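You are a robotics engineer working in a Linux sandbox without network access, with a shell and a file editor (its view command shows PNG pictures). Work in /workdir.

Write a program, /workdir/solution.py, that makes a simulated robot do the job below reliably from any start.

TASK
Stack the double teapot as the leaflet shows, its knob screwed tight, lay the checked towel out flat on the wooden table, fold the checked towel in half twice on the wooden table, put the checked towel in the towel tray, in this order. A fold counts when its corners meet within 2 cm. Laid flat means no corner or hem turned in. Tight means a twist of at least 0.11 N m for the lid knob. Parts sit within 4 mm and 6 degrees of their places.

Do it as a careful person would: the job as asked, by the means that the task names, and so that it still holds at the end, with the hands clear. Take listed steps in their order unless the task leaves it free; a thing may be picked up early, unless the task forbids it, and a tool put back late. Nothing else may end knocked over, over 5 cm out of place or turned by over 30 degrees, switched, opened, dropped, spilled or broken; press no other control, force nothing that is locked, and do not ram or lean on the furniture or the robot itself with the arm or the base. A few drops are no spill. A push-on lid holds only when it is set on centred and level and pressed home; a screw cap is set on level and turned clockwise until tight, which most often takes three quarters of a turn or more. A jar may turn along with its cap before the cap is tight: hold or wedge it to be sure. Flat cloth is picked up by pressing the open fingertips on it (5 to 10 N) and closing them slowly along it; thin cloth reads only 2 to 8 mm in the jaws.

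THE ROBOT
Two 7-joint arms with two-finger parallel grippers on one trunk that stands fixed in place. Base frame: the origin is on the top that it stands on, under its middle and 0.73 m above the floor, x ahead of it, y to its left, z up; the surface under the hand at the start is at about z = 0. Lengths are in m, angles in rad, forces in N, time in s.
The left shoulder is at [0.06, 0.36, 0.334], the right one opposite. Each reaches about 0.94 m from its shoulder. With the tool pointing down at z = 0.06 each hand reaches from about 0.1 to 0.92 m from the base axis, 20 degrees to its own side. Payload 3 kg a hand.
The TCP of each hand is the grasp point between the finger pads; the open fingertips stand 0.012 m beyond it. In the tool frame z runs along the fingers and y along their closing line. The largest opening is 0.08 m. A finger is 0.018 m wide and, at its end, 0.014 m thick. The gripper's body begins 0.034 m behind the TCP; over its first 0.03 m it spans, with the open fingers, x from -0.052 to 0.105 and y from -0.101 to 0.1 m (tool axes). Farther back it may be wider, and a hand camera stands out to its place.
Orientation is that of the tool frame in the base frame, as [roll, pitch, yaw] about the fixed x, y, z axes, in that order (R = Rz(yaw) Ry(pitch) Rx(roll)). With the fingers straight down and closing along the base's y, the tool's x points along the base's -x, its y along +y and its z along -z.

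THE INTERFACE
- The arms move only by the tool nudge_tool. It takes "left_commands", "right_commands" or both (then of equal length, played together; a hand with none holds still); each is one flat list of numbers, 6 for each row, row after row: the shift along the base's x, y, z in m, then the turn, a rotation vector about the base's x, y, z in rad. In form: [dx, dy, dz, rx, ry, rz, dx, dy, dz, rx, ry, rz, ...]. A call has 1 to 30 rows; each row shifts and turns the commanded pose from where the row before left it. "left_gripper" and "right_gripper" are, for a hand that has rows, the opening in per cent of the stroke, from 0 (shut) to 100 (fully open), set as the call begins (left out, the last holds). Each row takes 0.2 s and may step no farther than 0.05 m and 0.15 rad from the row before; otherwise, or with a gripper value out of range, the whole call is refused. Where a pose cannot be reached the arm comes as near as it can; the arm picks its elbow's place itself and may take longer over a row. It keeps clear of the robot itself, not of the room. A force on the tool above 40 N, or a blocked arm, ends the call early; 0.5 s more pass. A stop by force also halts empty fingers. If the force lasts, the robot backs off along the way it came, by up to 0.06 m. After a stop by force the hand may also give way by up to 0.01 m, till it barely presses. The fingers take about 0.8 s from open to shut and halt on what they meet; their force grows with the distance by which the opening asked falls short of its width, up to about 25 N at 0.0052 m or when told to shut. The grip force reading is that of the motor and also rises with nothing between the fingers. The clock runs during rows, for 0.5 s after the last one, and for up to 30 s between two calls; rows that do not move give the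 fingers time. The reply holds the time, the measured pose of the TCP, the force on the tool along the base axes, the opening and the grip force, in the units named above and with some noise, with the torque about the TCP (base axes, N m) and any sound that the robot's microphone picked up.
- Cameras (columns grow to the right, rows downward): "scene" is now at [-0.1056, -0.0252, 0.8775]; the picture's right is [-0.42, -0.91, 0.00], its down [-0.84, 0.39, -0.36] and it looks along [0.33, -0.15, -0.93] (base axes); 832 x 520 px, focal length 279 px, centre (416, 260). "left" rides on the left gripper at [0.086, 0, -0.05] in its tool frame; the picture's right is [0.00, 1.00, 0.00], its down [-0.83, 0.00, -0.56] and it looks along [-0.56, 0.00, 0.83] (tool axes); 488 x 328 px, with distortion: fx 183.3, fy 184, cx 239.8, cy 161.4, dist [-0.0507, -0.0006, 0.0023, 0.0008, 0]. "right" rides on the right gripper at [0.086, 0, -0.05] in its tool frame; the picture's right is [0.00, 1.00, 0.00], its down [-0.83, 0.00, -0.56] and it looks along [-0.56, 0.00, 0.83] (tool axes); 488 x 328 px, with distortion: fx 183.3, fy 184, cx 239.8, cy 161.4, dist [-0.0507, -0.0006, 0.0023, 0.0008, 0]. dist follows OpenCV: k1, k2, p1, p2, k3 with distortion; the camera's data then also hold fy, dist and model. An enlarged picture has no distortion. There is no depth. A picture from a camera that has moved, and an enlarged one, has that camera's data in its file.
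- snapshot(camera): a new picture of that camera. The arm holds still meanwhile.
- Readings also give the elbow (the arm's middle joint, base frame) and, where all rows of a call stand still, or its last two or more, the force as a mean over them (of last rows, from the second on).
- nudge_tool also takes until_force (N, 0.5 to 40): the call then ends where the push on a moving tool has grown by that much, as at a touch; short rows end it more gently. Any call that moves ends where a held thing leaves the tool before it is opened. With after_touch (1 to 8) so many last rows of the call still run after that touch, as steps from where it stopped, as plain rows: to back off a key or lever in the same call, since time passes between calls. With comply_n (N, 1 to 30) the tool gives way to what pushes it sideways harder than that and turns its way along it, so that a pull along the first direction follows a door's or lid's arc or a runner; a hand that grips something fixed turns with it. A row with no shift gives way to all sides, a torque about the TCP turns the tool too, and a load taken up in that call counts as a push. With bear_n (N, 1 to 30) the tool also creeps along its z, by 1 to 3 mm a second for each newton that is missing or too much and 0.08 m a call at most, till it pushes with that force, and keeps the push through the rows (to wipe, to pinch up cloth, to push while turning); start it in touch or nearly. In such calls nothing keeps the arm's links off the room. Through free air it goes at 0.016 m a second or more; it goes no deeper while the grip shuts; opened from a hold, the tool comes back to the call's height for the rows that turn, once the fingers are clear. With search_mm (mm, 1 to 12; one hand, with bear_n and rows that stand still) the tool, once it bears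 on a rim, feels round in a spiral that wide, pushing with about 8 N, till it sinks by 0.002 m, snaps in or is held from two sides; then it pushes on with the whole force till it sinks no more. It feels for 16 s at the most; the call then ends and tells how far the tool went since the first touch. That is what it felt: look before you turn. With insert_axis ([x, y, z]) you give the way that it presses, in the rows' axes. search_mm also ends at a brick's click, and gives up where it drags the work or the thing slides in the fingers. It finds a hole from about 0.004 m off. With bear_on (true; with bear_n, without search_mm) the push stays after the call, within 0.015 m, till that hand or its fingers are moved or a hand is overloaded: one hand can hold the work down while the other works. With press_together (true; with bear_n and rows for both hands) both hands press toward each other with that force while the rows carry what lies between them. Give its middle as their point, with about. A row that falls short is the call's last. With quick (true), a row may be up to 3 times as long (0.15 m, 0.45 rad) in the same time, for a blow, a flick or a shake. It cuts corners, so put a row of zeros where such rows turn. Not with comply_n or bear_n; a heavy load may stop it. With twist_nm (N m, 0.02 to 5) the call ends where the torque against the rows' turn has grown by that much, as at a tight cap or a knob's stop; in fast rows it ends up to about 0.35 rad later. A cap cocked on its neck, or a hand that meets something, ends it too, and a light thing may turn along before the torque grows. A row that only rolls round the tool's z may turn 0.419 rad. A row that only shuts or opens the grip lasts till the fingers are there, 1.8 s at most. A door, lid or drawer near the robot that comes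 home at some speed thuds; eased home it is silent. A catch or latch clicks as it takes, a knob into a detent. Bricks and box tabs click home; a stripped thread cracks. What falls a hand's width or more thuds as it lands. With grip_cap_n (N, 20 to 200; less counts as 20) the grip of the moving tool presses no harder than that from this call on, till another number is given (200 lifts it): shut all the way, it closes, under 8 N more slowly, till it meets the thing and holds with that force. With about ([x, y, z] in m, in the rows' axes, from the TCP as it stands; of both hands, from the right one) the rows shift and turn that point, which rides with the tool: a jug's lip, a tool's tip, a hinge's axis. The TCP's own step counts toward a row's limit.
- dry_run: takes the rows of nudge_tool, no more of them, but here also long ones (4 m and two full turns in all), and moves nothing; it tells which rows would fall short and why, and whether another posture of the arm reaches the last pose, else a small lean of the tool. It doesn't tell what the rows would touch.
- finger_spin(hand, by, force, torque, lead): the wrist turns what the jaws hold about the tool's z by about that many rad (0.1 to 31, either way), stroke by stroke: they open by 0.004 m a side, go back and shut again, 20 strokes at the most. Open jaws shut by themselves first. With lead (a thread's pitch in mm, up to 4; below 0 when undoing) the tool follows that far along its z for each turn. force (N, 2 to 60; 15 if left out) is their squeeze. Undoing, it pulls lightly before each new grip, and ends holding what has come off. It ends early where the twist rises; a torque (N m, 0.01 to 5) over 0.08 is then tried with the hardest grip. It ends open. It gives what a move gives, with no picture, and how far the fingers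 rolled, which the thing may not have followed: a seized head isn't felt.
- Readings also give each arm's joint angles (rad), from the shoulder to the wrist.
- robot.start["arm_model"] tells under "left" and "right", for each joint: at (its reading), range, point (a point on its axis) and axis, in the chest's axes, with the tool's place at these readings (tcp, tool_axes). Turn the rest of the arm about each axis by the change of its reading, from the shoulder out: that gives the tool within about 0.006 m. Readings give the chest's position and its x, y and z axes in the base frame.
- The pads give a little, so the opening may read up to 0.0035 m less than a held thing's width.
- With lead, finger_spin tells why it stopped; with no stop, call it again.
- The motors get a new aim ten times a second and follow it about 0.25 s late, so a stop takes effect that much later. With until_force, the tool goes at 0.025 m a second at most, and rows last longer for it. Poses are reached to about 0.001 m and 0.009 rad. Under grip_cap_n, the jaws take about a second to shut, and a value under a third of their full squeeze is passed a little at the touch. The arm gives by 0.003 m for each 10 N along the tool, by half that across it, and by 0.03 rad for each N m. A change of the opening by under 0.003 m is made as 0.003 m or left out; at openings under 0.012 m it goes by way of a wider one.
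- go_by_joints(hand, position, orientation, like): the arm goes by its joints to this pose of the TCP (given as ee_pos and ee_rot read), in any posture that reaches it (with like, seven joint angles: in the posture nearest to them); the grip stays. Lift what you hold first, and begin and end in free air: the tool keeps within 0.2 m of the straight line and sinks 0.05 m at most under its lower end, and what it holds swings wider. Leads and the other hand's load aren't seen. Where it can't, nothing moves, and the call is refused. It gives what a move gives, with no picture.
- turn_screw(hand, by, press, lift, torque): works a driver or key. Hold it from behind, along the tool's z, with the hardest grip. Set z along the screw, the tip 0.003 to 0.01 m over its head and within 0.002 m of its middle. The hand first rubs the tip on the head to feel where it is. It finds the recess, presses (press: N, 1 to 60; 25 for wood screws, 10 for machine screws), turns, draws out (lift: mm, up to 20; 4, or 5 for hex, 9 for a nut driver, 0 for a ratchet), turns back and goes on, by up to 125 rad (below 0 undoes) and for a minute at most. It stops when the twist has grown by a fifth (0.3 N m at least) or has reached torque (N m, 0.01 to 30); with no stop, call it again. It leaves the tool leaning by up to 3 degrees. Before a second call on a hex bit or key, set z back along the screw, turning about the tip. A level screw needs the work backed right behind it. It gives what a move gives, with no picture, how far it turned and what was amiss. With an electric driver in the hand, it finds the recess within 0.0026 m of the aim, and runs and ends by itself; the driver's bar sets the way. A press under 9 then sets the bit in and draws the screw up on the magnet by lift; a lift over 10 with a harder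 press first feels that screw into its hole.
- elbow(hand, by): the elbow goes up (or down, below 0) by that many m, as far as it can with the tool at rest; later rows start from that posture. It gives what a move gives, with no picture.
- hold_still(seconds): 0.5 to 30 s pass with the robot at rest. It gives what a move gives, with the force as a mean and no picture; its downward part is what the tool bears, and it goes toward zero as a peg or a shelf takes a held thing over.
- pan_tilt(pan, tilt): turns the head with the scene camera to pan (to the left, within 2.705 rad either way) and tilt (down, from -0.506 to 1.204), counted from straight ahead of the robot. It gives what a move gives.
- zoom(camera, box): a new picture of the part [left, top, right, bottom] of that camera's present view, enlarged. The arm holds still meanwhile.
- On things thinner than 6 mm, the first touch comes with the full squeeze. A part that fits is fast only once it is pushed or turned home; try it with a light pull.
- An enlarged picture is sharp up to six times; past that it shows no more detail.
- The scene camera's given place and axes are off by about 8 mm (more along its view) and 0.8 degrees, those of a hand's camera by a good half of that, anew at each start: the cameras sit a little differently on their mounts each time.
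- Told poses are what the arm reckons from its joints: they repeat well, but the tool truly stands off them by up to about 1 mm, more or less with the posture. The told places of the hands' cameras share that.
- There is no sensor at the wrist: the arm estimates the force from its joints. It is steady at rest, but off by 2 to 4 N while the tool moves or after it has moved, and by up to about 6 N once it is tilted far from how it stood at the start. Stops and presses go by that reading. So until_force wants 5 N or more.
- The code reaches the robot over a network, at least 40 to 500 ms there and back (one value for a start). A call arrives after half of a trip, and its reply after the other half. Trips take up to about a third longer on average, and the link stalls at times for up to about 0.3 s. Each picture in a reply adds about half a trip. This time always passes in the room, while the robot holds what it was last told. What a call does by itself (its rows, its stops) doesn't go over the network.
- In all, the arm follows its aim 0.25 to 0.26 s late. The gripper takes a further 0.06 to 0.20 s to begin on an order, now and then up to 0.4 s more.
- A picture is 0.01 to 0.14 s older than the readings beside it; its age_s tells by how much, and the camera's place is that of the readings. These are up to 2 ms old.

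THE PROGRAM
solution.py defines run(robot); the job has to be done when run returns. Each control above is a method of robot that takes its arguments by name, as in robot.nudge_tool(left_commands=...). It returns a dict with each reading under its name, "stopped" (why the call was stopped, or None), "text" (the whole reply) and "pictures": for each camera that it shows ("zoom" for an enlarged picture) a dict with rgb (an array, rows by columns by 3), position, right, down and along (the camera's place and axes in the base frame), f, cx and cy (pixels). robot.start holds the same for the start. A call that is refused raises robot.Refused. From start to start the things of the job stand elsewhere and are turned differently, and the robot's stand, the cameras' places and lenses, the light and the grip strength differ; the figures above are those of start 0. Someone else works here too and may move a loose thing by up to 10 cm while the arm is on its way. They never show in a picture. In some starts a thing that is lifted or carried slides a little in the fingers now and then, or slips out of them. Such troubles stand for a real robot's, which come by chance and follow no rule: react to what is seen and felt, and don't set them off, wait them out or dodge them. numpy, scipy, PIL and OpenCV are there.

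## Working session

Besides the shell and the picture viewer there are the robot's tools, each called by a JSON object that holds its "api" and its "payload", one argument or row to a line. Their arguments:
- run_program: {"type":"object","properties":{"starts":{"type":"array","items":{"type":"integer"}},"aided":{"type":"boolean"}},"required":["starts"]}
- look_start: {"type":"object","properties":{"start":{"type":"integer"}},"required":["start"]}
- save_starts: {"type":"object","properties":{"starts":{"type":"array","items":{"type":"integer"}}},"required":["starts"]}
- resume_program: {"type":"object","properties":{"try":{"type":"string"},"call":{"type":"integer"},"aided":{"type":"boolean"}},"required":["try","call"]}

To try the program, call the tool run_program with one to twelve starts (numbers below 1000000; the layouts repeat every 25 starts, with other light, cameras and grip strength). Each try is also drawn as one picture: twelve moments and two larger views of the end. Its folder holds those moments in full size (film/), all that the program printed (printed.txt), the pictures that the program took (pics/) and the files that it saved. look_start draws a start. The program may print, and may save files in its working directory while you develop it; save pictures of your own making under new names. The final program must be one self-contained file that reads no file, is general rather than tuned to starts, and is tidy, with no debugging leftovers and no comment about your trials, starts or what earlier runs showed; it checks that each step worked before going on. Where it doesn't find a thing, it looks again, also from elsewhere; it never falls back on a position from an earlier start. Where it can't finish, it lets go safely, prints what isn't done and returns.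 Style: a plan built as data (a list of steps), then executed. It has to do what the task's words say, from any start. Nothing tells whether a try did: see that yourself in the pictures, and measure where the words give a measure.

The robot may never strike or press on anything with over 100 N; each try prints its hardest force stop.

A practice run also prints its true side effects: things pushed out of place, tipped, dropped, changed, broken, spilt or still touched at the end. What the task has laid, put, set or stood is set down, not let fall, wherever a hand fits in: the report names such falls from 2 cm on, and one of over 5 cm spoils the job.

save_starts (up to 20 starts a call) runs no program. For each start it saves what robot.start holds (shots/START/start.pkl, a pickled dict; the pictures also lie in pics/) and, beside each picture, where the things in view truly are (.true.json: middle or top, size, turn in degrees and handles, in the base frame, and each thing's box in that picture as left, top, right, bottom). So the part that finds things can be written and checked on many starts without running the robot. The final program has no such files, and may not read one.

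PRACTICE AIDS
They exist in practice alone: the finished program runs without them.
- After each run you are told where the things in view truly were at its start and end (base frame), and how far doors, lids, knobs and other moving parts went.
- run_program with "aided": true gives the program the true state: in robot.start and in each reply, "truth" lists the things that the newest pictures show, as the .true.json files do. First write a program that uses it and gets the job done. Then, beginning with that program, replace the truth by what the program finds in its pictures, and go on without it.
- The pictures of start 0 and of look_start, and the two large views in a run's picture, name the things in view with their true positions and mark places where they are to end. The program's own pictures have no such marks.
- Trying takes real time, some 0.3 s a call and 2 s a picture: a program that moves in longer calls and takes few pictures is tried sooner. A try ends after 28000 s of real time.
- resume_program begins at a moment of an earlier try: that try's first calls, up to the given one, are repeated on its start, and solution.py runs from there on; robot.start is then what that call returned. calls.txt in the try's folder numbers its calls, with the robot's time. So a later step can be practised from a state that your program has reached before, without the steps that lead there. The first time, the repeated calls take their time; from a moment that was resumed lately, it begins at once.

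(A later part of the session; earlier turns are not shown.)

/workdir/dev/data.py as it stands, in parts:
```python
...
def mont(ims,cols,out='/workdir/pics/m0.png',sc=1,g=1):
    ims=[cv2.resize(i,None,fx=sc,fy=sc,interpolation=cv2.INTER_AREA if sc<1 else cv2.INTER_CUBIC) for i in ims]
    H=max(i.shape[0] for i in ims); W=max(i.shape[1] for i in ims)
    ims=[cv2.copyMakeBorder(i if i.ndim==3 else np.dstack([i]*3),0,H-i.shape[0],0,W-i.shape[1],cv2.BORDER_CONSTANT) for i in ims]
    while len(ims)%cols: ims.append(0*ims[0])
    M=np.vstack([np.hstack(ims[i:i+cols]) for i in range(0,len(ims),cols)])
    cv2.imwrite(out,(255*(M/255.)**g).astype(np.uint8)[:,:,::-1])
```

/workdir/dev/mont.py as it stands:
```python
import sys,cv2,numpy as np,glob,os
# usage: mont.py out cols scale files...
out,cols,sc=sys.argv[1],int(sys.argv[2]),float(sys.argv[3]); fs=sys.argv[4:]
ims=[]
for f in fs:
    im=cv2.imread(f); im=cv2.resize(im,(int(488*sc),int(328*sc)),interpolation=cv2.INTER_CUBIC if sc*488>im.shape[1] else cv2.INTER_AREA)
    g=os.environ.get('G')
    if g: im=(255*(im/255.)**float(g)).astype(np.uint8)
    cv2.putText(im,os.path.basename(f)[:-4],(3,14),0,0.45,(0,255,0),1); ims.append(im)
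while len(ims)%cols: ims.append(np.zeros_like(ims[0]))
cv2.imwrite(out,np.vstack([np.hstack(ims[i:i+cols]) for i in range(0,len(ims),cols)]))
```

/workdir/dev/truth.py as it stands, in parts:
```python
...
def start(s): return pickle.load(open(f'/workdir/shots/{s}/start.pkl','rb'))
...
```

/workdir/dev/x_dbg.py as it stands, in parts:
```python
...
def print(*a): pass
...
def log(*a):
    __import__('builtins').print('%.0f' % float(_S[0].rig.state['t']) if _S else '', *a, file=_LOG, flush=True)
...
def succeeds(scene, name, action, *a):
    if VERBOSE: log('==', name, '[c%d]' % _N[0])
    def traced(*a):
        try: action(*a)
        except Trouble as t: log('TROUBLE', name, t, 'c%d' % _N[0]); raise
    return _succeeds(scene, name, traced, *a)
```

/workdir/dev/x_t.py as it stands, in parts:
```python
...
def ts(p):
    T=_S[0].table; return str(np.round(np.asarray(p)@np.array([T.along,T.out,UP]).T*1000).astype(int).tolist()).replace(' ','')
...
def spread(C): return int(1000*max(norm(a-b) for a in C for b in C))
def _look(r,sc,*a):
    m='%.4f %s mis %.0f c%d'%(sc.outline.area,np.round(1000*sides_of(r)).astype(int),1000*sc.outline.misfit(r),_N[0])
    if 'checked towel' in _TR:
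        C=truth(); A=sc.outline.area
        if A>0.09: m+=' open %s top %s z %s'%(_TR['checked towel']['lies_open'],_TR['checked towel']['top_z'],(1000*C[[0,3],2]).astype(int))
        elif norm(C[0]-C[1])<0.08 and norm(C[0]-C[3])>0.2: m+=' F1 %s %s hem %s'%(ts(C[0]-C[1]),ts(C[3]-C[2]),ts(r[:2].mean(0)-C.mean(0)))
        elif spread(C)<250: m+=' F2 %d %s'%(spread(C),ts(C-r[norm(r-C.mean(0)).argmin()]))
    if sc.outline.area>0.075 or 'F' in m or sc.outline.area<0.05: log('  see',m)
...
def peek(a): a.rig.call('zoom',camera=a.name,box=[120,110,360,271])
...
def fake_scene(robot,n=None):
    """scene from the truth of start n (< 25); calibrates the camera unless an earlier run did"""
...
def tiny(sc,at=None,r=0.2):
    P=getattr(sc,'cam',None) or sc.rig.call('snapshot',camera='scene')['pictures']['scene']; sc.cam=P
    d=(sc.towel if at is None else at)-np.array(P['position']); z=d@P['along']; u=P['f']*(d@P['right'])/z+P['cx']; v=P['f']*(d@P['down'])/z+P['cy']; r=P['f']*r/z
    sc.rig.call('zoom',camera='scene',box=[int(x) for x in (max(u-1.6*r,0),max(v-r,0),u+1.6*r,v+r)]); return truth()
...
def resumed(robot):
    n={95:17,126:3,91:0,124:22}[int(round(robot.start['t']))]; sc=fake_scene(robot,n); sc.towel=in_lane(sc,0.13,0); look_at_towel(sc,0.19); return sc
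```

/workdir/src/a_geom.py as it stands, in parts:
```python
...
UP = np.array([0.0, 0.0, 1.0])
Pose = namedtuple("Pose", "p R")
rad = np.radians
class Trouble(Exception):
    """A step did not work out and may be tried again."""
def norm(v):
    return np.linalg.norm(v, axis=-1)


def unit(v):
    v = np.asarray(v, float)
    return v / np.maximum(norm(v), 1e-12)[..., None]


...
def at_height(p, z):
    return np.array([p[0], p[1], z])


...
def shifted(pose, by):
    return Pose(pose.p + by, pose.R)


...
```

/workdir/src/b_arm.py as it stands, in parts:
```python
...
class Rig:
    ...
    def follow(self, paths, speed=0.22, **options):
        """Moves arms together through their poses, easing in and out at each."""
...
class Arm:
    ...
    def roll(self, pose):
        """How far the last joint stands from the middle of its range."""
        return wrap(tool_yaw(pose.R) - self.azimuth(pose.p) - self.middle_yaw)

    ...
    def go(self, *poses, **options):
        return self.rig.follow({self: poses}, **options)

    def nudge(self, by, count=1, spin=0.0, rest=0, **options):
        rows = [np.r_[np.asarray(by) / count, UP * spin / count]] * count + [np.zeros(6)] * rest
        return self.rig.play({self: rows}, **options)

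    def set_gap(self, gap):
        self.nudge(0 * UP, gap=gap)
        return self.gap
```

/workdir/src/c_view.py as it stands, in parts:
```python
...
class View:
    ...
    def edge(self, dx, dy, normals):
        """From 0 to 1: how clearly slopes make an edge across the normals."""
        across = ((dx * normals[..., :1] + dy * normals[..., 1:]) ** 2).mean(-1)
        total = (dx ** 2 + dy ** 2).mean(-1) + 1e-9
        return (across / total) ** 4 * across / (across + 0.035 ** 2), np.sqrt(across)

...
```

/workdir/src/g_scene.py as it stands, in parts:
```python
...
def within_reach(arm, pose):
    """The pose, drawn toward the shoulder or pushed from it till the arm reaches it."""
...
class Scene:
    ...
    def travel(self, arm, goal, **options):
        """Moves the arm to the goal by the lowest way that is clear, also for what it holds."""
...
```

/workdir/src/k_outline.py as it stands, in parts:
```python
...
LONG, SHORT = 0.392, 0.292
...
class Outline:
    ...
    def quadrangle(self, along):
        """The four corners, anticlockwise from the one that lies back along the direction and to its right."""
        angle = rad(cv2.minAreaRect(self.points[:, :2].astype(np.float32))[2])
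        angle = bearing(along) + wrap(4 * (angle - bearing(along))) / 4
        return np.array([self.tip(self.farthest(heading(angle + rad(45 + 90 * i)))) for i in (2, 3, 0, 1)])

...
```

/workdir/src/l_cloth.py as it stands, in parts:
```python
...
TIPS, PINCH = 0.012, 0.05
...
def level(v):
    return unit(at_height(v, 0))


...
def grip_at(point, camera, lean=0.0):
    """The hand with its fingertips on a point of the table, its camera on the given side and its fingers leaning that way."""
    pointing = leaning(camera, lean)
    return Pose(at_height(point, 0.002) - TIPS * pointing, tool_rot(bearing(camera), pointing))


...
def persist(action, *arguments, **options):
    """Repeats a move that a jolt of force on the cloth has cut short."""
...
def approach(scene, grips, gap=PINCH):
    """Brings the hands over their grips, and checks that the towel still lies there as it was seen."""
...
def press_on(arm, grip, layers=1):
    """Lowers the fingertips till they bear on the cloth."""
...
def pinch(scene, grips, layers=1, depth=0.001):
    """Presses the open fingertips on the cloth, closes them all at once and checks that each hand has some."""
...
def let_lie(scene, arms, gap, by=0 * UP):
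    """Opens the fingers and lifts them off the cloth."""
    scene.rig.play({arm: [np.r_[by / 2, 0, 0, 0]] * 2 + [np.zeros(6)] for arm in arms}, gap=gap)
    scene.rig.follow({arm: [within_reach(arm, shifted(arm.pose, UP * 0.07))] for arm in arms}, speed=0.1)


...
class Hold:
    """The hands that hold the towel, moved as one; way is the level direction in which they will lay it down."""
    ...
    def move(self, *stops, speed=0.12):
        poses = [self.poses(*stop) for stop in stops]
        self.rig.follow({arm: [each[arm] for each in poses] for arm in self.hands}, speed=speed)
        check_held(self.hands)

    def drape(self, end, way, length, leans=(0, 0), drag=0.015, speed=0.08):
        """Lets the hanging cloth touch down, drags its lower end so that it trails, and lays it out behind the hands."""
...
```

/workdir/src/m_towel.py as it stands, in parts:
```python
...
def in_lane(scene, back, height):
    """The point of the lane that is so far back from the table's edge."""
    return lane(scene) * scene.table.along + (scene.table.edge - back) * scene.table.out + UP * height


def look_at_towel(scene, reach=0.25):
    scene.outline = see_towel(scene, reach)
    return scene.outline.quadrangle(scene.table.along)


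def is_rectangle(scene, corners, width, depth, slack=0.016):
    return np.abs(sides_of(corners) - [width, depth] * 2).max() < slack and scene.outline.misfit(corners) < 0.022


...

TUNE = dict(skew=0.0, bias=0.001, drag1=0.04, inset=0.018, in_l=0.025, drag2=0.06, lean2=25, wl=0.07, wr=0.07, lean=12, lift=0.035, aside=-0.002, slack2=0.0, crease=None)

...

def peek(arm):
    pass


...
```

```bash
cd /workdir
cat >> dev/x_t.py <<'E'
def state(sc,label,arm=None):
    C=tiny(sc,r=0.16); o=getattr(sc,'origin',None)
    if o is None: o=sc.origin=C[0]*[1,1,0]
    log('  ',label,spread(C),ts(C-o)); return C
def packet(robot,n):
    sc=fake_scene(robot,n); sc.towel=in_lane(sc,0.14,0); return sc
def shove(sc,arm,start,way,steps,gap,cam=None,label='push',z=0.0005):
    cam=way if cam is None else cam
    grip=max((grip_at(start,cam*s) for s in (1,-1)),key=lambda g:-abs(arm.roll(g)))
    sc.travel(arm,shifted(grip,UP*0.03),gap=gap); press_on(arm,grip,0); arm.nudge(UP*z,1)
    for d in steps:
        persist(arm.go,shifted(arm.pose,way*d),speed=0.03); state(sc,label)
    peek(arm)
    arm.go(shifted(arm.pose,-way*0.008),within_reach(arm,shifted(arm.pose,UP*0.05-way*0.008)),speed=0.1)
E
cat > dev/x_e.py <<'E'
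def run(robot):
    n={185:3,145:0}[int(round(robot.start['t']))]; sc=packet(robot,n); T=sc.table; look_at_towel(sc,0.2); C=state(sc,'start')
    corner=T.along*(C@T.along).min()+T.out*(C@T.out).min()
    if n==0:
        way=unit(T.along+T.out); shove(sc,sc.right,corner-way*0.005,way,[0.025,0.01,0.01,0.01],0.045)
    else:
        shove(sc,sc.right,corner+T.along*0.04-T.out*0.02,T.out,[0.022,0.01,0.01,0.01],0.0,label='push s')
        C=state(sc,'after'); corner=T.along*(C@T.along).min()+T.out*(C@T.out).min()
        shove(sc,sc.right,corner+T.out*0.06-T.along*0.02,T.along,[0.022,0.01,0.01],0.02,label='push t')
    state(sc,'end'); look_at_towel(sc,0.14)
E
./mx
```

```text
(no output)
```

{"api": "resume_program", "payload": {
  "try": "051_start0",
  "call": 71,
  "aided": true
}}

```text
start 0: the program ran to its end; ended at 169 s after 22 calls; force stops 0; side effects: none; picture: runs/052_start0/film.png
truly, at the start (base frame, m): enamel kettle middle [0.559, -0.315, 0.06], turned 45.0 degrees; enamel teapot middle [0.643, -0.446, 0.05], turned 45.0 degrees; tea strainer middle [0.757, -0.478, 0.028], turned 127.0 degrees; teapot lid middle [0.852, -0.378, 0.02], turned 0.0 degrees; knob collar middle [0.612, -0.112, 0.004], turned 166.0 degrees; lid knob middle [0.751, -0.333, 0.02], turned -158.0 degrees; checked towel middle [0.356, -0.076, 0.01], its own corners [[0.54, -0.034, 0.001], [0.321, 0.109, 0.019], [0.355, -0.083, 0.014], [0.387, -0.279, 0.002]], 59% lying open; wooden table top [0.265, -0.251, 0.0], turned 135.0 degrees; towel tray top [0.182, 0.142, 0.004], turned 123.0 degrees; teapot leaflet middle [0.471, -0.629, 0.133], turned 139.0 degrees; drying board middle [0.622, -0.339, 0.005], turned 135.0 degrees
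truly, at the end (base frame, m): enamel kettle middle [0.559, -0.315, 0.06], turned 45.0 degrees; enamel teapot middle [0.643, -0.446, 0.05], turned 45.0 degrees; tea strainer middle [0.757, -0.478, 0.028], turned 127.0 degrees; teapot lid middle [0.852, -0.378, 0.02], turned 0.0 degrees; knob collar middle [0.612, -0.112, 0.004], turned 166.0 degrees; lid knob middle [0.751, -0.333, 0.02], turned -158.0 degrees; checked towel middle [0.452, -0.063, 0.006], its own corners [[0.326, -0.069, 0.004], [0.332, -0.08, 0.004], [0.349, -0.074, 0.001], [0.348, -0.051, 0.001]], 27% lying open; wooden table top [0.265, -0.251, 0.0], turned 135.0 degrees; towel tray top [0.182, 0.142, 0.004], turned 123.0 degrees; drying board middle [0.622, -0.339, 0.005], turned 135.0 degrees
```

{"api": "resume_program", "payload": {
  "try": "050_start3",
  "call": 83,
  "aided": true
}}

```text
start 3: the program ran to its end; ended at 229 s after 34 calls; force stops 0; side effects: none; picture: runs/053_start3/film.png
truly, at the start (base frame, m): enamel kettle middle [0.605, -0.349, 0.06], turned 44.0 degrees; enamel teapot middle [0.751, -0.553, 0.04], turned -140.0 degrees; tea strainer middle [0.862, -0.429, 0.028], turned 155.0 degrees; teapot lid middle [0.804, -0.262, 0.026], turned -2.0 degrees; knob collar middle [0.852, -0.325, 0.011], turned -171.0 degrees; lid knob middle [0.54, -0.245, 0.01], turned -37.0 degrees; checked towel middle [0.377, -0.12, 0.01], its own corners [[0.563, -0.093, 0.001], [0.346, 0.078, 0.001], [0.375, -0.127, 0.012], [0.392, -0.325, 0.002]], 60% lying open; wooden table top [0.301, -0.286, 0.0], turned 135.0 degrees; towel tray top [0.204, 0.082, 0.004], turned 136.0 degrees; teapot leaflet middle [0.462, -0.656, 0.133], turned 127.0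 degrees
truly, at the end (base frame, m): enamel kettle middle [0.605, -0.349, 0.06], turned 44.0 degrees; enamel teapot middle [0.751, -0.553, 0.04], turned -140.0 degrees; tea strainer middle [0.862, -0.429, 0.028], turned 155.0 degrees; teapot lid middle [0.804, -0.262, 0.026], turned -2.0 degrees; knob collar middle [0.852, -0.325, 0.011], turned -171.0 degrees; lid knob middle [0.542, -0.248, 0.01], turned -35.0 degrees; checked towel middle [0.513, -0.119, 0.005], its own corners [[0.39, -0.15, 0.003], [0.398, -0.158, 0.004], [0.403, -0.148, 0.001], [0.41, -0.13, 0.001]], 27% lying open; wooden table top [0.301, -0.286, 0.0], turned 135.0 degrees; towel tray top [0.204, 0.082, 0.004], turned 136.0 degrees; drying board middle [0.669, -0.374, 0.005], turned 134.0 degrees
```

```bash
cd /workdir; ./lg 052; ./lg 053; ls runs/052*/pics runs/053*/pics
```

```text
-- 052_start0
147   see 0.0312 [159 193 152 204] mis 10 c3 F2 28 [[-4,-1,2],[10,0,5],[19,15,1],[0,27,1]]
147    start 28 [[0,0,2],[13,1,5],[23,16,1],[4,28,1]]
158    push 29 [[1,4,3],[19,4,6],[23,16,1],[6,30,1]]
159    push 28 [[6,11,1],[24,10,2],[23,18,1],[12,36,1]]
160    push 28 [[9,19,1],[28,16,1],[27,24,1],[18,43,1]]
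162    push 26 [[13,27,1],[30,23,1],[30,30,2],[25,49,1]]
164    end 33 [[6,7,4],[18,4,4],[25,20,1],[8,35,1]]
169   see 0.0315 [157 195 155 205] mis 12 c22 F2 33 [[-1,3,4],[11,0,4],[19,16,1],[2,31,1]]
-- 053_start3
188   see 0.0305 [154 200 137 215] mis 12 c3 F2 30 [[-3,0,3],[9,2,5],[13,13,1],[3,30,2]]
188    start 30 [[0,0,3],[12,2,5],[16,13,1],[6,30,2]]
198    push s 23 [[-1,8,1],[12,11,4],[16,16,1],[6,30,2]]
200    push s 21 [[-1,19,1],[13,21,4],[16,23,1],[7,38,6]]
202    push s 20 [[-1,30,2],[12,30,5],[16,34,2],[8,39,19]]
204    push s 24 [[-1,40,1],[12,42,4],[16,45,2],[9,49,22]]
206    after 61 [[6,6,9],[18,40,59],[18,23,2],[8,33,14]]
216    push t 29 [[15,4,6],[26,4,5],[25,13,1],[18,32,2]]
218    push t 30 [[25,2,8],[36,2,5],[33,13,1],[28,32,3]]
220    push t 31 [[35,3,6],[47,4,4],[44,13,1],[37,33,2]]
223    end 30 [[35,1,3],[47,1,4],[43,12,1],[35,30,1]]
228   see 0.0306 [151 202 140 216] mis 11 c34 F2 30 [[-3,2,3],[9,2,4],[5,12,1],[-3,30,1]]
runs/052_start0/pics:
094_zoom.json
094_zoom.png
097_zoom.json
097_zoom.png
098_scene.json
098_scene.png
099_zoom.json
099_zoom.png
105_zoom.json
105_zoom.png
107_zoom.json
107_zoom.png
109_zoom.json
109_zoom.png
111_zoom.json
111_zoom.png
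112_zoom.json
112_zoom.png
114_zoom.json
114_zoom.png
118_zoom.json
118_zoom.png

runs/053_start3/pics:
109_zoom.json
109_zoom.png
112_zoom.json
112_zoom.png
113_scene.json
113_scene.png
114_zoom.json
114_zoom.png
119_zoom.json
119_zoom.png
122_zoom.json
122_zoom.png
124_zoom.json
124_zoom.png
126_zoom.json
126_zoom.png
127_zoom.json
127_zoom.png
129_zoom.json
129_zoom.png
135_zoom.json
135_zoom.png
137_zoom.json
137_zoom.png
139_zoom.json
139_zoom.png
140_zoom.json
140_zoom.png
142_zoom.json
142_zoom.png
146_zoom.json
146_zoom.png
```

```bash
cd /workdir; cat dev/mp; dev/mp 4 0.45 053 3:114,119,122,124,126,127,129,146
```

```text
#!/bin/bash
# mp cols scale run start:pic,pic ...
c=$1; sc=$2; r=$3; shift 3; f=""
for a in "$@"; do s=${a%%:*}; for p in $(echo ${a#*:} | tr , ' '); do f="$f $(ls /workdir/runs/${r}_start$s/pics/$(printf %03d $((10#$p)))_*.png | head -1)"; done; done
G=${G:-0.8} python /workdir/dev/mont.py /workdir/pics/m0.png $c $sc $f
```

View /workdir/pics/m0.png

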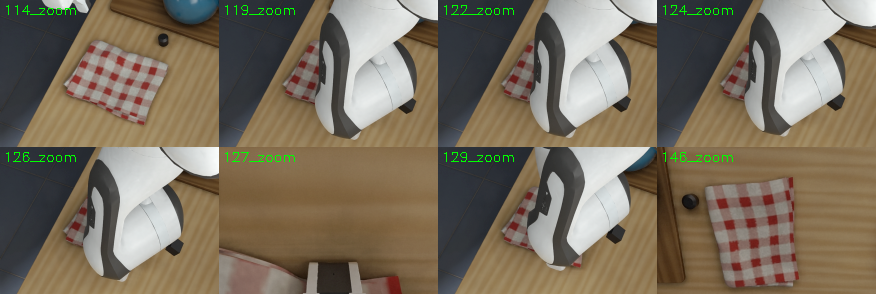

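```bash
cd /workdir
cat > dev/x_e.py <<'E'
def run(robot):
    sc=resumed(robot)
    TUNE.update({17:dict(inset=0.04),3:dict(inset=0.04),0:dict(inset=0.04,wr=0.06),22:dict(inset=0.03,wr=0.06)}[sc.n])
    def crease(hem,crease):
        Q=sc.outline.quadrangle(sc.table.along); t=level(Q[1]-Q[0]); log('  crease mid off perpendicular %.0f, ends %.0f %.0f'%tuple(1000*(p-hem)@t for p in (crease,Q[3],Q[2])))
        return crease-t*((crease-hem)@t+0.005)
    TUNE['crease']=crease
    succeeds(sc,'fold2',fold_twice)
E
./mx
```

```text
(no output)
```

{"api": "resume_program", "payload": {
  "try": "048_start3",
  "call": 51,
  "aided": true
}}

```text
start 3: the program ran to its end; ended at 188 s after 32 calls; force stops 0; side effects: none; picture: runs/054_start3/film.png
truly, at the start (base frame, m): enamel kettle middle [0.605, -0.349, 0.06], turned 44.0 degrees; enamel teapot middle [0.751, -0.553, 0.04], turned -140.0 degrees; tea strainer middle [0.862, -0.429, 0.028], turned 155.0 degrees; teapot lid middle [0.804, -0.262, 0.026], turned -2.0 degrees; knob collar middle [0.852, -0.325, 0.011], turned -171.0 degrees; lid knob middle [0.54, -0.245, 0.01], turned -37.0 degrees; checked towel middle [0.377, -0.12, 0.01], its own corners [[0.563, -0.093, 0.001], [0.346, 0.078, 0.001], [0.375, -0.127, 0.012], [0.392, -0.325, 0.002]], 60% lying open; wooden table top [0.301, -0.286, 0.0], turned 135.0 degrees; towel tray top [0.204, 0.082, 0.004], turned 136.0 degrees; teapot leaflet middle [0.462, -0.656, 0.133], turned 127.0 degrees
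truly, at the end (base frame, m): enamel kettle middle [0.605, -0.349, 0.06], turned 44.0 degrees; enamel teapot middle [0.751, -0.553, 0.04], turned -140.0 degrees; tea strainer middle [0.862, -0.429, 0.028], turned 155.0 degrees; teapot lid middle [0.804, -0.262, 0.026], turned -2.0 degrees; knob collar middle [0.852, -0.325, 0.011], turned -171.0 degrees; lid knob middle [0.542, -0.248, 0.01], turned -35.0 degrees; checked towel middle [0.486, -0.105, 0.004], its own corners [[0.365, -0.121, 0.003], [0.376, -0.127, 0.007], [0.374, -0.14, 0.003], [0.377, -0.119, 0.001]], 28% lying open; wooden table top [0.301, -0.286, 0.0], turned 135.0 degrees; towel tray top [0.204, 0.082, 0.004], turned 136.0 degrees; towel tray middle [0.204, 0.082, 0.015], turned 136.0 degrees
```

{"api": "resume_program", "payload": {
  "try": "048_start0",
  "call": 39,
  "aided": true
}}

```text
start 0: the program ran to its end; ended at 144 s after 32 calls; force stops 0; side effects: none; picture: runs/055_start0/film.png
truly, at the start (base frame, m): enamel kettle middle [0.559, -0.315, 0.06], turned 45.0 degrees; enamel teapot middle [0.643, -0.446, 0.05], turned 45.0 degrees; tea strainer middle [0.757, -0.478, 0.028], turned 127.0 degrees; teapot lid middle [0.852, -0.378, 0.02], turned 0.0 degrees; knob collar middle [0.612, -0.112, 0.004], turned 166.0 degrees; lid knob middle [0.751, -0.333, 0.02], turned -158.0 degrees; checked towel middle [0.356, -0.076, 0.01], its own corners [[0.54, -0.034, 0.001], [0.321, 0.109, 0.019], [0.355, -0.083, 0.014], [0.387, -0.279, 0.002]], 59% lying open; wooden table top [0.265, -0.251, 0.0], turned 135.0 degrees; towel tray top [0.182, 0.142, 0.004], turned 123.0 degrees; teapot leaflet middle [0.471, -0.629, 0.133], turned 139.0 degrees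; drying board middle [0.622, -0.339, 0.005], turned 135.0 degrees
truly, at the end (base frame, m): enamel kettle middle [0.559, -0.315, 0.06], turned 45.0 degrees; enamel teapot middle [0.643, -0.446, 0.05], turned 45.0 degrees; tea strainer middle [0.757, -0.478, 0.028], turned 127.0 degrees; teapot lid middle [0.852, -0.378, 0.02], turned 0.0 degrees; knob collar middle [0.612, -0.112, 0.004], turned 166.0 degrees; lid knob middle [0.751, -0.333, 0.02], turned -158.0 degrees; checked towel middle [0.449, -0.033, 0.011], its own corners [[0.348, 0.032, 0.003], [0.347, -0.066, 0.003], [0.328, -0.091, 0.004], [0.424, -0.025, 0.001]], 32% lying open; wooden table top [0.265, -0.251, 0.0], turned 135.0 degrees; towel tray top [0.182, 0.142, 0.004], turned 123.0 degrees; towel tray middle [0.182, 0.142, 0.015], turned 123.0 degrees
```

{"api": "resume_program", "payload": {
  "try": "048_start17",
  "call": 40,
  "aided": true
}}

```text
start 17: the program ran to its end; ended at 151 s after 32 calls; force stops 0; side effects: none; picture: runs/056_start17/film.png
truly, at the start (base frame, m): enamel kettle middle [0.559, -0.315, 0.06], turned 45.0 degrees; enamel teapot middle [0.643, -0.446, 0.05], turned 45.0 degrees; tea strainer middle [0.81, -0.436, 0.028], turned 46.0 degrees; teapot lid middle [0.711, -0.206, 0.03], turned -113.0 degrees; knob collar middle [0.843, -0.371, 0.004], turned -67.0 degrees; lid knob middle [0.615, -0.077, 0.01], turned 43.0 degrees; checked towel middle [0.365, -0.117, 0.01], its own corners [[0.553, -0.107, 0.001], [0.354, 0.083, 0.001], [0.363, -0.124, 0.013], [0.361, -0.322, 0.002]], 59% lying open; wooden table top [0.265, -0.251, 0.0], turned 135.0 degrees; towel tray top [0.168, 0.143, 0.004], turned 126.0 degrees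; teapot leaflet middle [0.456, -0.652, 0.133], turned 125.0 degrees; drying board middle [0.622, -0.339, 0.005], turned 135.0 degrees
truly, at the end (base frame, m): enamel kettle middle [0.559, -0.315, 0.06], turned 45.0 degrees; enamel teapot middle [0.643, -0.446, 0.05], turned 45.0 degrees; tea strainer middle [0.81, -0.436, 0.028], turned 46.0 degrees; teapot lid middle [0.711, -0.206, 0.03], turned -113.0 degrees; knob collar middle [0.843, -0.371, 0.004], turned -67.0 degrees; lid knob middle [0.615, -0.077, 0.01], turned 43.0 degrees; checked towel middle [0.448, -0.068, 0.005], its own corners [[0.327, -0.085, 0.007], [0.34, -0.084, 0.008], [0.333, -0.099, 0.004], [0.34, -0.085, 0.003]], 27% lying open; wooden table top [0.265, -0.251, 0.0], turned 135.0 degrees; towel tray top [0.168, 0.143, 0.004], turned 126.0 degrees; towel tray middle [0.168, 0.143, 0.015], turned 126.0 degrees
```

```bash
cd /workdir; ./lg 054; ./lg 055; ./lg 056; for r in 054 055 056; do ls runs/$r*/pics | grep png | tail -6 | tr '\n' ' '; echo; done
```

```text
-- 054_start3
128   see 0.0597 [303 204 303 198] mis 8 c3 F1 [-12,-1,-2] [-11,6,1] hem [3,-3,-2]
128   crease mid off perpendicular 9, ends -142 161
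153   pinch l 6.6 (F4 t0.15)
161   pinch r 7.4 (F4 t0.09)
187   see 0.0322 [155 198 153 188] mis 13 c32 F2 21 [[-3,-3,3],[9,0,7],[17,-10,3],[4,7,1]]
-- 055_start0
93   see 0.0595 [300 201 307 200] mis 8 c3 F1 [-9,-1,-1] [-6,6,0] hem [1,-2,-2]
93   crease mid off perpendicular 9, ends -144 163
115   pinch l 5.2 (F6 t0.02)
121   pinch r 8.8 (F4 t-0.09)
144   see 0.0355 [141 196 140 230] mis 66 c32 F2 124 [[-72,102,3],[-4,32,3],[0,1,4],[22,116,1]]
144 TROUBLE fold2 the second fold is not neat c32
-- 056_start17
97   see 0.0605 [303 226 309 199] mis 20 c3 F1 [-11,-1,-2] [-9,9,0] hem [1,-4,-3]
97   crease mid off perpendicular 11, ends -143 165
120   pinch l 4.6 (F5 t-0.03)
127   pinch r 5.3 (F7 t0.02)
151   see 0.0314 [154 202 148 197] mis 6 c32 F2 17 [[-1,0,7],[8,10,8],[13,-5,4],[9,10,3]]
077_zoom.png 079_zoom.png 089_zoom.png 094_zoom.png 098_zoom.png 108_zoom.png 
061_zoom.png 063_zoom.png 073_zoom.png 079_zoom.png 082_zoom.png 093_zoom.png 
062_zoom.png 064_zoom.png 074_zoom.png 080_zoom.png 083_zoom.png 094_zoom.png 
```

```bash
cd /workdir; f=""; for a in 054_start3:089,094,098,108 055_start0:073,079,082,093 056_start17:074,080,083,094; do for p in $(echo ${a#*:} | tr , ' '); do f="$f runs/${a%%:*}/pics/${p}_zoom.png"; done; done; G=0.8 python dev/mont.py pics/m0.png 4 0.6 $f
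```

```text
(no output)
```

View /workdir/pics/m0.png

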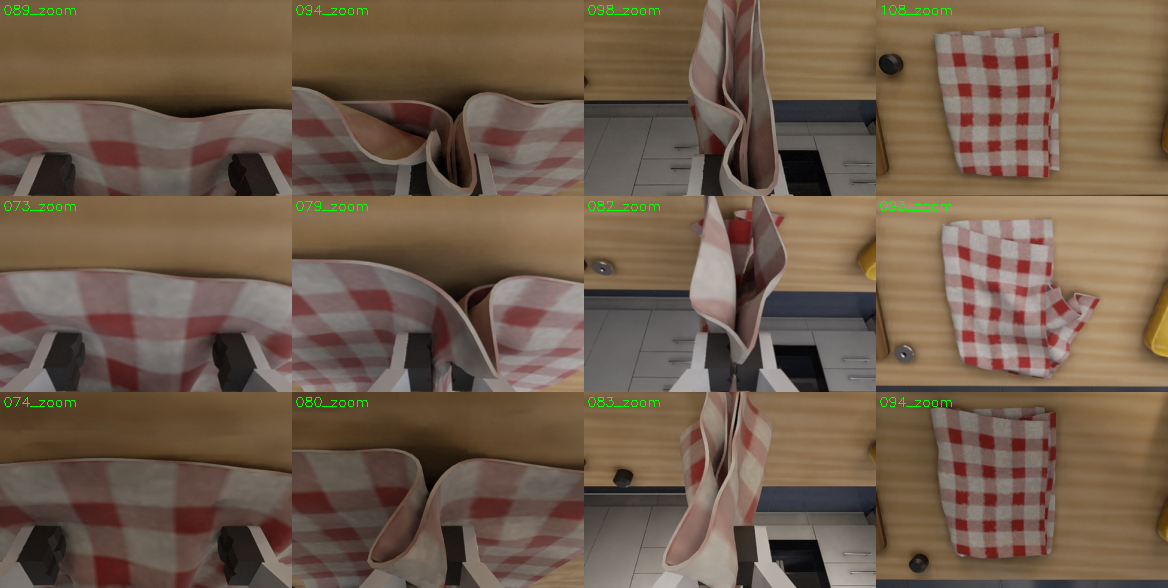

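```bash
cd /workdir
cat >> dev/x_t.py <<'E'
def tent(sc,lift=0.07,inset=0.04,pin=0.008,in_l=0.02,past=0.003,wr=0.07,slack=0.0,press=True,look=True):
    T,L,R=sc.table,sc.left,sc.right; Q=sc.outline.quadrangle(T.along); t=level(Q[1]-Q[0]); hem=Q[:2].mean(0)-0.002*t; crease=Q[2:].mean(0); crease=crease-t*((crease-hem)@t+past)
    out=level(crease-hem); lean=rad(-12)
    grips={L:grip_at(crease-in_l*out,out,lean),R:grip_at(hem+pin*out,-out,lean)}
    approach(sc,grips,0.07); R.set_gap(0); press_on(R,grips[R],3); persist(R.nudge,-UP*0.001)
    pinch(sc,{L:grips[L]},3,0.0015); span=norm(grips[L].p-grips[R].p)-0.009
    persist(L.go,shifted(grips[L],UP*lift-out*(span-np.sqrt(span**2-lift**2)+slack)),speed=0.05)
    if look: peek(R)
    g=grips[R]=grip_at(hem+inset*out,-out,lean)
    R.nudge(UP*0.015,2); R.nudge(UP*0.01,2,gap=wr); R.go(shifted(g,UP*0.02))
    if look: peek(R)
    if press: pinch(sc,{R:g},4,0.001)
    else: R.go(shifted(g,UP*0.004)); R.set_gap(0)
    if look: peek(R)
    grips[L]=shifted(grips[L],-0.002*out)
    sc.rig.follow({arm:[Pose(at_height(grips[arm].p,0.09),grips[arm].R)] for arm in sc.arms},speed=0.06)
    hold=Hold(sc,sc.arms); hold.move((at_height(hold.middle,0.18),hold.way),speed=0.08)
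    if look: peek(R)
    end=at_height(hold.middle+0.075*hold.way,0.028); hold.drape(end,hold.way,SHORT/2-0.01,(25,0),0.06,speed=0.06)
    let_lie(sc,sc.arms,PINCH); sc.towel=at_height(end-0.07*hold.way,0); look_at_towel(sc,0.14)
E
cat > dev/x_e.py <<'E'
def run(robot):
    sc=resumed(robot)
    succeeds(sc,'fold2',lambda sc:tent(sc,**{17:dict(lift=0.1),3:dict(lift=0.07),0:dict(lift=0.07,inset=0.05),22:dict()}[sc.n]))
E
./mx
cat > dev/last <<'E'
#!/bin/bash
# last N scale RUN... : montage of the last N pictures of each run folder
n=$1; sc=$2; shift 2; f=""
for r in "$@"; do for d in /workdir/runs/${r}*; do f="$f $(ls $d/pics/*.png | tail -$n)"; done; done
G=${G:-0.8} python /workdir/dev/mont.py /workdir/pics/m0.png ${C:-$n} $sc $f
E
chmod +x dev/last
```

```text
(no output)
```

{"api": "resume_program", "payload": {
  "try": "048_start3",
  "call": 51,
  "aided": true
}}

```text
start 3: the program ran to its end; ended at 193 s after 36 calls; force stops 0; side effects: none; picture: runs/057_start3/film.png
truly, at the start (base frame, m): enamel kettle middle [0.605, -0.349, 0.06], turned 44.0 degrees; enamel teapot middle [0.751, -0.553, 0.04], turned -140.0 degrees; tea strainer middle [0.862, -0.429, 0.028], turned 155.0 degrees; teapot lid middle [0.804, -0.262, 0.026], turned -2.0 degrees; knob collar middle [0.852, -0.325, 0.011], turned -171.0 degrees; lid knob middle [0.54, -0.245, 0.01], turned -37.0 degrees; checked towel middle [0.377, -0.12, 0.01], its own corners [[0.563, -0.093, 0.001], [0.346, 0.078, 0.001], [0.375, -0.127, 0.012], [0.392, -0.325, 0.002]], 60% lying open; wooden table top [0.301, -0.286, 0.0], turned 135.0 degrees; towel tray top [0.204, 0.082, 0.004], turned 136.0 degrees; teapot leaflet middle [0.462, -0.656, 0.133], turned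 127.0 degrees
truly, at the end (base frame, m): enamel kettle middle [0.605, -0.349, 0.06], turned 44.0 degrees; enamel teapot middle [0.751, -0.553, 0.04], turned -140.0 degrees; tea strainer middle [0.862, -0.429, 0.028], turned 155.0 degrees; teapot lid middle [0.804, -0.262, 0.026], turned -2.0 degrees; knob collar middle [0.852, -0.325, 0.011], turned -171.0 degrees; lid knob middle [0.542, -0.248, 0.01], turned -35.0 degrees; checked towel middle [0.489, -0.107, 0.006], its own corners [[0.365, -0.124, 0.003], [0.384, -0.131, 0.007], [0.374, -0.141, 0.003], [0.385, -0.127, 0.003]], 28% lying open; wooden table top [0.301, -0.286, 0.0], turned 135.0 degrees; towel tray top [0.204, 0.082, 0.004], turned 136.0 degrees; towel tray middle [0.204, 0.082, 0.015], turned 136.0 degrees
```

{"api": "resume_program", "payload": {
  "try": "048_start17",
  "call": 40,
  "aided": true
}}

```text
start 17: the program ran to its end; ended at 164 s after 36 calls; force stops 0; side effects: none; picture: runs/058_start17/film.png
truly, at the start (base frame, m): enamel kettle middle [0.559, -0.315, 0.06], turned 45.0 degrees; enamel teapot middle [0.643, -0.446, 0.05], turned 45.0 degrees; tea strainer middle [0.81, -0.436, 0.028], turned 46.0 degrees; teapot lid middle [0.711, -0.206, 0.03], turned -113.0 degrees; knob collar middle [0.843, -0.371, 0.004], turned -67.0 degrees; lid knob middle [0.615, -0.077, 0.01], turned 43.0 degrees; checked towel middle [0.365, -0.117, 0.01], its own corners [[0.553, -0.107, 0.001], [0.354, 0.083, 0.001], [0.363, -0.124, 0.013], [0.361, -0.322, 0.002]], 59% lying open; wooden table top [0.265, -0.251, 0.0], turned 135.0 degrees; towel tray top [0.168, 0.143, 0.004], turned 126.0 degrees; teapot leaflet middle [0.456, -0.652, 0.133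], turned 125.0 degrees; drying board middle [0.622, -0.339, 0.005], turned 135.0 degrees
truly, at the end (base frame, m): enamel kettle middle [0.559, -0.315, 0.06], turned 45.0 degrees; enamel teapot middle [0.643, -0.446, 0.05], turned 45.0 degrees; tea strainer middle [0.81, -0.436, 0.028], turned 46.0 degrees; teapot lid middle [0.711, -0.206, 0.03], turned -113.0 degrees; knob collar middle [0.843, -0.371, 0.004], turned -67.0 degrees; lid knob middle [0.615, -0.077, 0.01], turned 43.0 degrees; checked towel middle [0.456, -0.069, 0.009], its own corners [[0.336, -0.069, 0.004], [0.347, -0.074, 0.004], [0.347, -0.105, 0.002], [0.364, -0.102, 0.003]], 24% lying open; wooden table top [0.265, -0.251, 0.0], turned 135.0 degrees; towel tray top [0.168, 0.143, 0.004], turned 126.0 degrees; towel tray middle [0.168, 0.143, 0.015], turned 126.0 degrees
```

```bash
cd /workdir; ./lg 057; ./lg 058; dev/last 5 0.5 057 058
```

```text
-- 057_start3
128   see 0.0597 [303 204 303 198] mis 8 c3 F1 [-12,-1,-2] [-11,6,1] hem [3,-3,-2]
152   pinch l 3.9 (F4 t0.20)
165   pinch r 5.1 (F4 t-0.09)
192   see 0.0306 [152 191 137 203] mis 10 c36 F2 20 [[-2,-3,3],[16,5,7],[16,-9,3],[14,9,3]]
-- 058_start17
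97   see 0.0605 [303 226 309 199] mis 20 c3 F1 [-11,-1,-2] [-9,9,0] hem [1,-4,-3]
119   pinch l 3.1 (F7 t0.20)
136   pinch r 5.3 (F4 t0.20)
164   see 0.0290 [145 202 143 184] mis 17 c36 F2 43 [[0,-7,4],[11,-2,4],[33,-24,2],[43,-10,3]]
```

View /workdir/pics/m0.png

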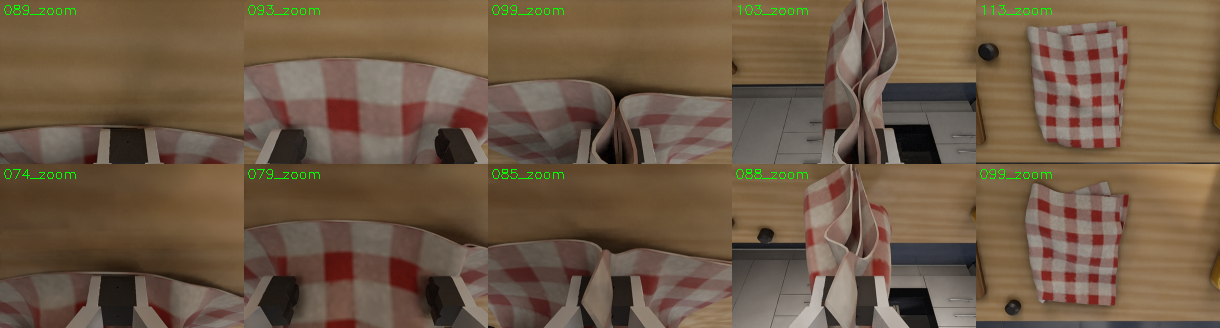

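```bash
cd /workdir
python - <<'E'
import re
p='src/m_towel.py'; s=open(p).read()
i=s.index('TUNE = dict'); j=s.index('def peek')
s=s[:i]+'''TUNE = dict(bias=0.001, aside=0.0, past=0.003, lift=0.06, inset=0.04, wl=0.07, wr=0.07)


def fold_once(scene):
    """Lifts the flat towel by the middles of its long sides and lays it down doubled, its hems toward the table's edge."""
    table, arms = scene.table, scene.arms
    corners = scene.outline.quadrangle(table.along)
    ends = (corners[:2] + corners[[3, 2]]) / 2 + TUNE["bias"] * table.out
    across = level(ends[1] - ends[0])
    grips = {arm: grip_at(end + side * 0.014 * across, -across) for arm, end, side in zip(arms, ends, (1, -1))}
    approach(scene, grips)
    pinch(scene, grips, 1, 0.0015)
    hold = Hold(scene, arms[::-1])
    hold.move((at_height(hold.middle, 0.22), hold.way), speed=0.1)
    hold.drape(in_lane(scene, 0.245, 0.025), -table.out, LONG / 2, (20, 0), 0.04)
    let_lie(scene, arms, PINCH, -0.03 * table.out)
    scene.towel = in_lane(scene, 0.16, 0)
    if not is_rectangle(scene, look_at_towel(scene, 0.19), SHORT + 0.01, LONG / 2, 0.03):
        raise Trouble("the first fold is not neat")


def fold_twice(scene):
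    """Lifts the doubled towel by its middle line and lays it down in four.

    The crease is raised first while the hems are pinned, so that both layers stand up as a ridge that can be gripped.
    """
    table, arms, left, right = scene.table, scene.arms, scene.left, scene.right
    corners = scene.outline.quadrangle(table.along)
    along = level(corners[2] - corners[3])
    crease, hem = corners[:2].mean(0), corners[2:].mean(0) + TUNE["aside"] * along
    crease -= ((crease - hem) @ along + TUNE["past"]) * along
    outward, lean, lift = level(hem - crease), rad(-12), TUNE["lift"]
    grips = {left: grip_at(hem - 0.008 * outward, outward, lean), right: grip_at(crease + 0.02 * outward, -outward, lean)}
    approach(scene, grips, TUNE["wl"])
    left.set_gap(0)
    press_on(left, grips[left], 3)
    persist(left.nudge, -0.001 * UP)
    pinch(scene, {right: grips[right]}, 3, 0.0015)
    peek(right)
    span = norm(grips[left].p - grips[right].p) - 0.009
    persist(right.go, shifted(grips[right], lift * UP + (span - np.sqrt(span ** 2 - lift ** 2)) * outward), speed=0.05)
    grips[left] = grip_at(hem - TUNE["inset"] * outward, outward, lean)
    left.nudge(0.015 * UP, 2)
    left.go(shifted(grips[left], 0.025 * UP), gap=TUNE["wr"])
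    peek(left)
    pinch(scene, {left: grips[left]}, 4)
    peek(left)
    grips[right] = shifted(grips[right], 0.002 * outward)
    scene.rig.follow({arm: [Pose(at_height(grip.p, 0.09), grip.R)] for arm, grip in grips.items()}, speed=0.06)
    hold = Hold(scene, arms)
    hold.move((at_height(hold.middle, 0.18), hold.way), speed=0.08)
    end = at_height(hold.middle + 0.065 * hold.way, 0.028)
    hold.drape(end, hold.way, SHORT / 2 - 0.01, (25, 0), 0.06, speed=0.06)
    let_lie(scene, arms, PINCH, 0.035 * hold.way)
    scene.towel = at_height(end - 0.06 * hold.way, 0)
    if not is_rectangle(scene, look_at_towel(scene, 0.14), 0.15, 0.2, 0.025):
        raise Trouble("the second fold is not neat")


'''+s[j:]
open(p,'w').write(s)
p='dev/x_t.py'; s=open(p).read()
s=s.replace("ts(r[:2].mean(0)-C.mean(0))","ts(r[2:].mean(0)-C.mean(0))")
s=s.replace("m+=' F2 %d %s'%(spread(C),ts(C-r[norm(r-C.mean(0)).argmin()]))","m+=' F2 %d %s z%.0f'%(spread(C),ts(C-C.mean(0)*[1,1,0]),1000*_TR['checked towel']['top_z'])")
open(p,'w').write(s)
E
cat > dev/x_e.py <<'E'
def run(robot):
    sc=fake_scene(robot)
    for k in range(3):
        if succeeds(sc,'lay',lay_flat): break
        succeeds(sc,'back',back_off)
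    else: return
    succeeds(sc,'fold1',fold_once) and succeeds(sc,'fold2',fold_twice)
E
./mx; grep -n "_M=" dev/x_state.py | cut -c1-50; python -c "
exec(open('dev/x_state.py').read()); print(sorted(_M))"
```

```text
3:_M={0: [[-0.0010764431084301553, -0.000751480720
[0, 3, 7, 9, 17, 19, 22]
```

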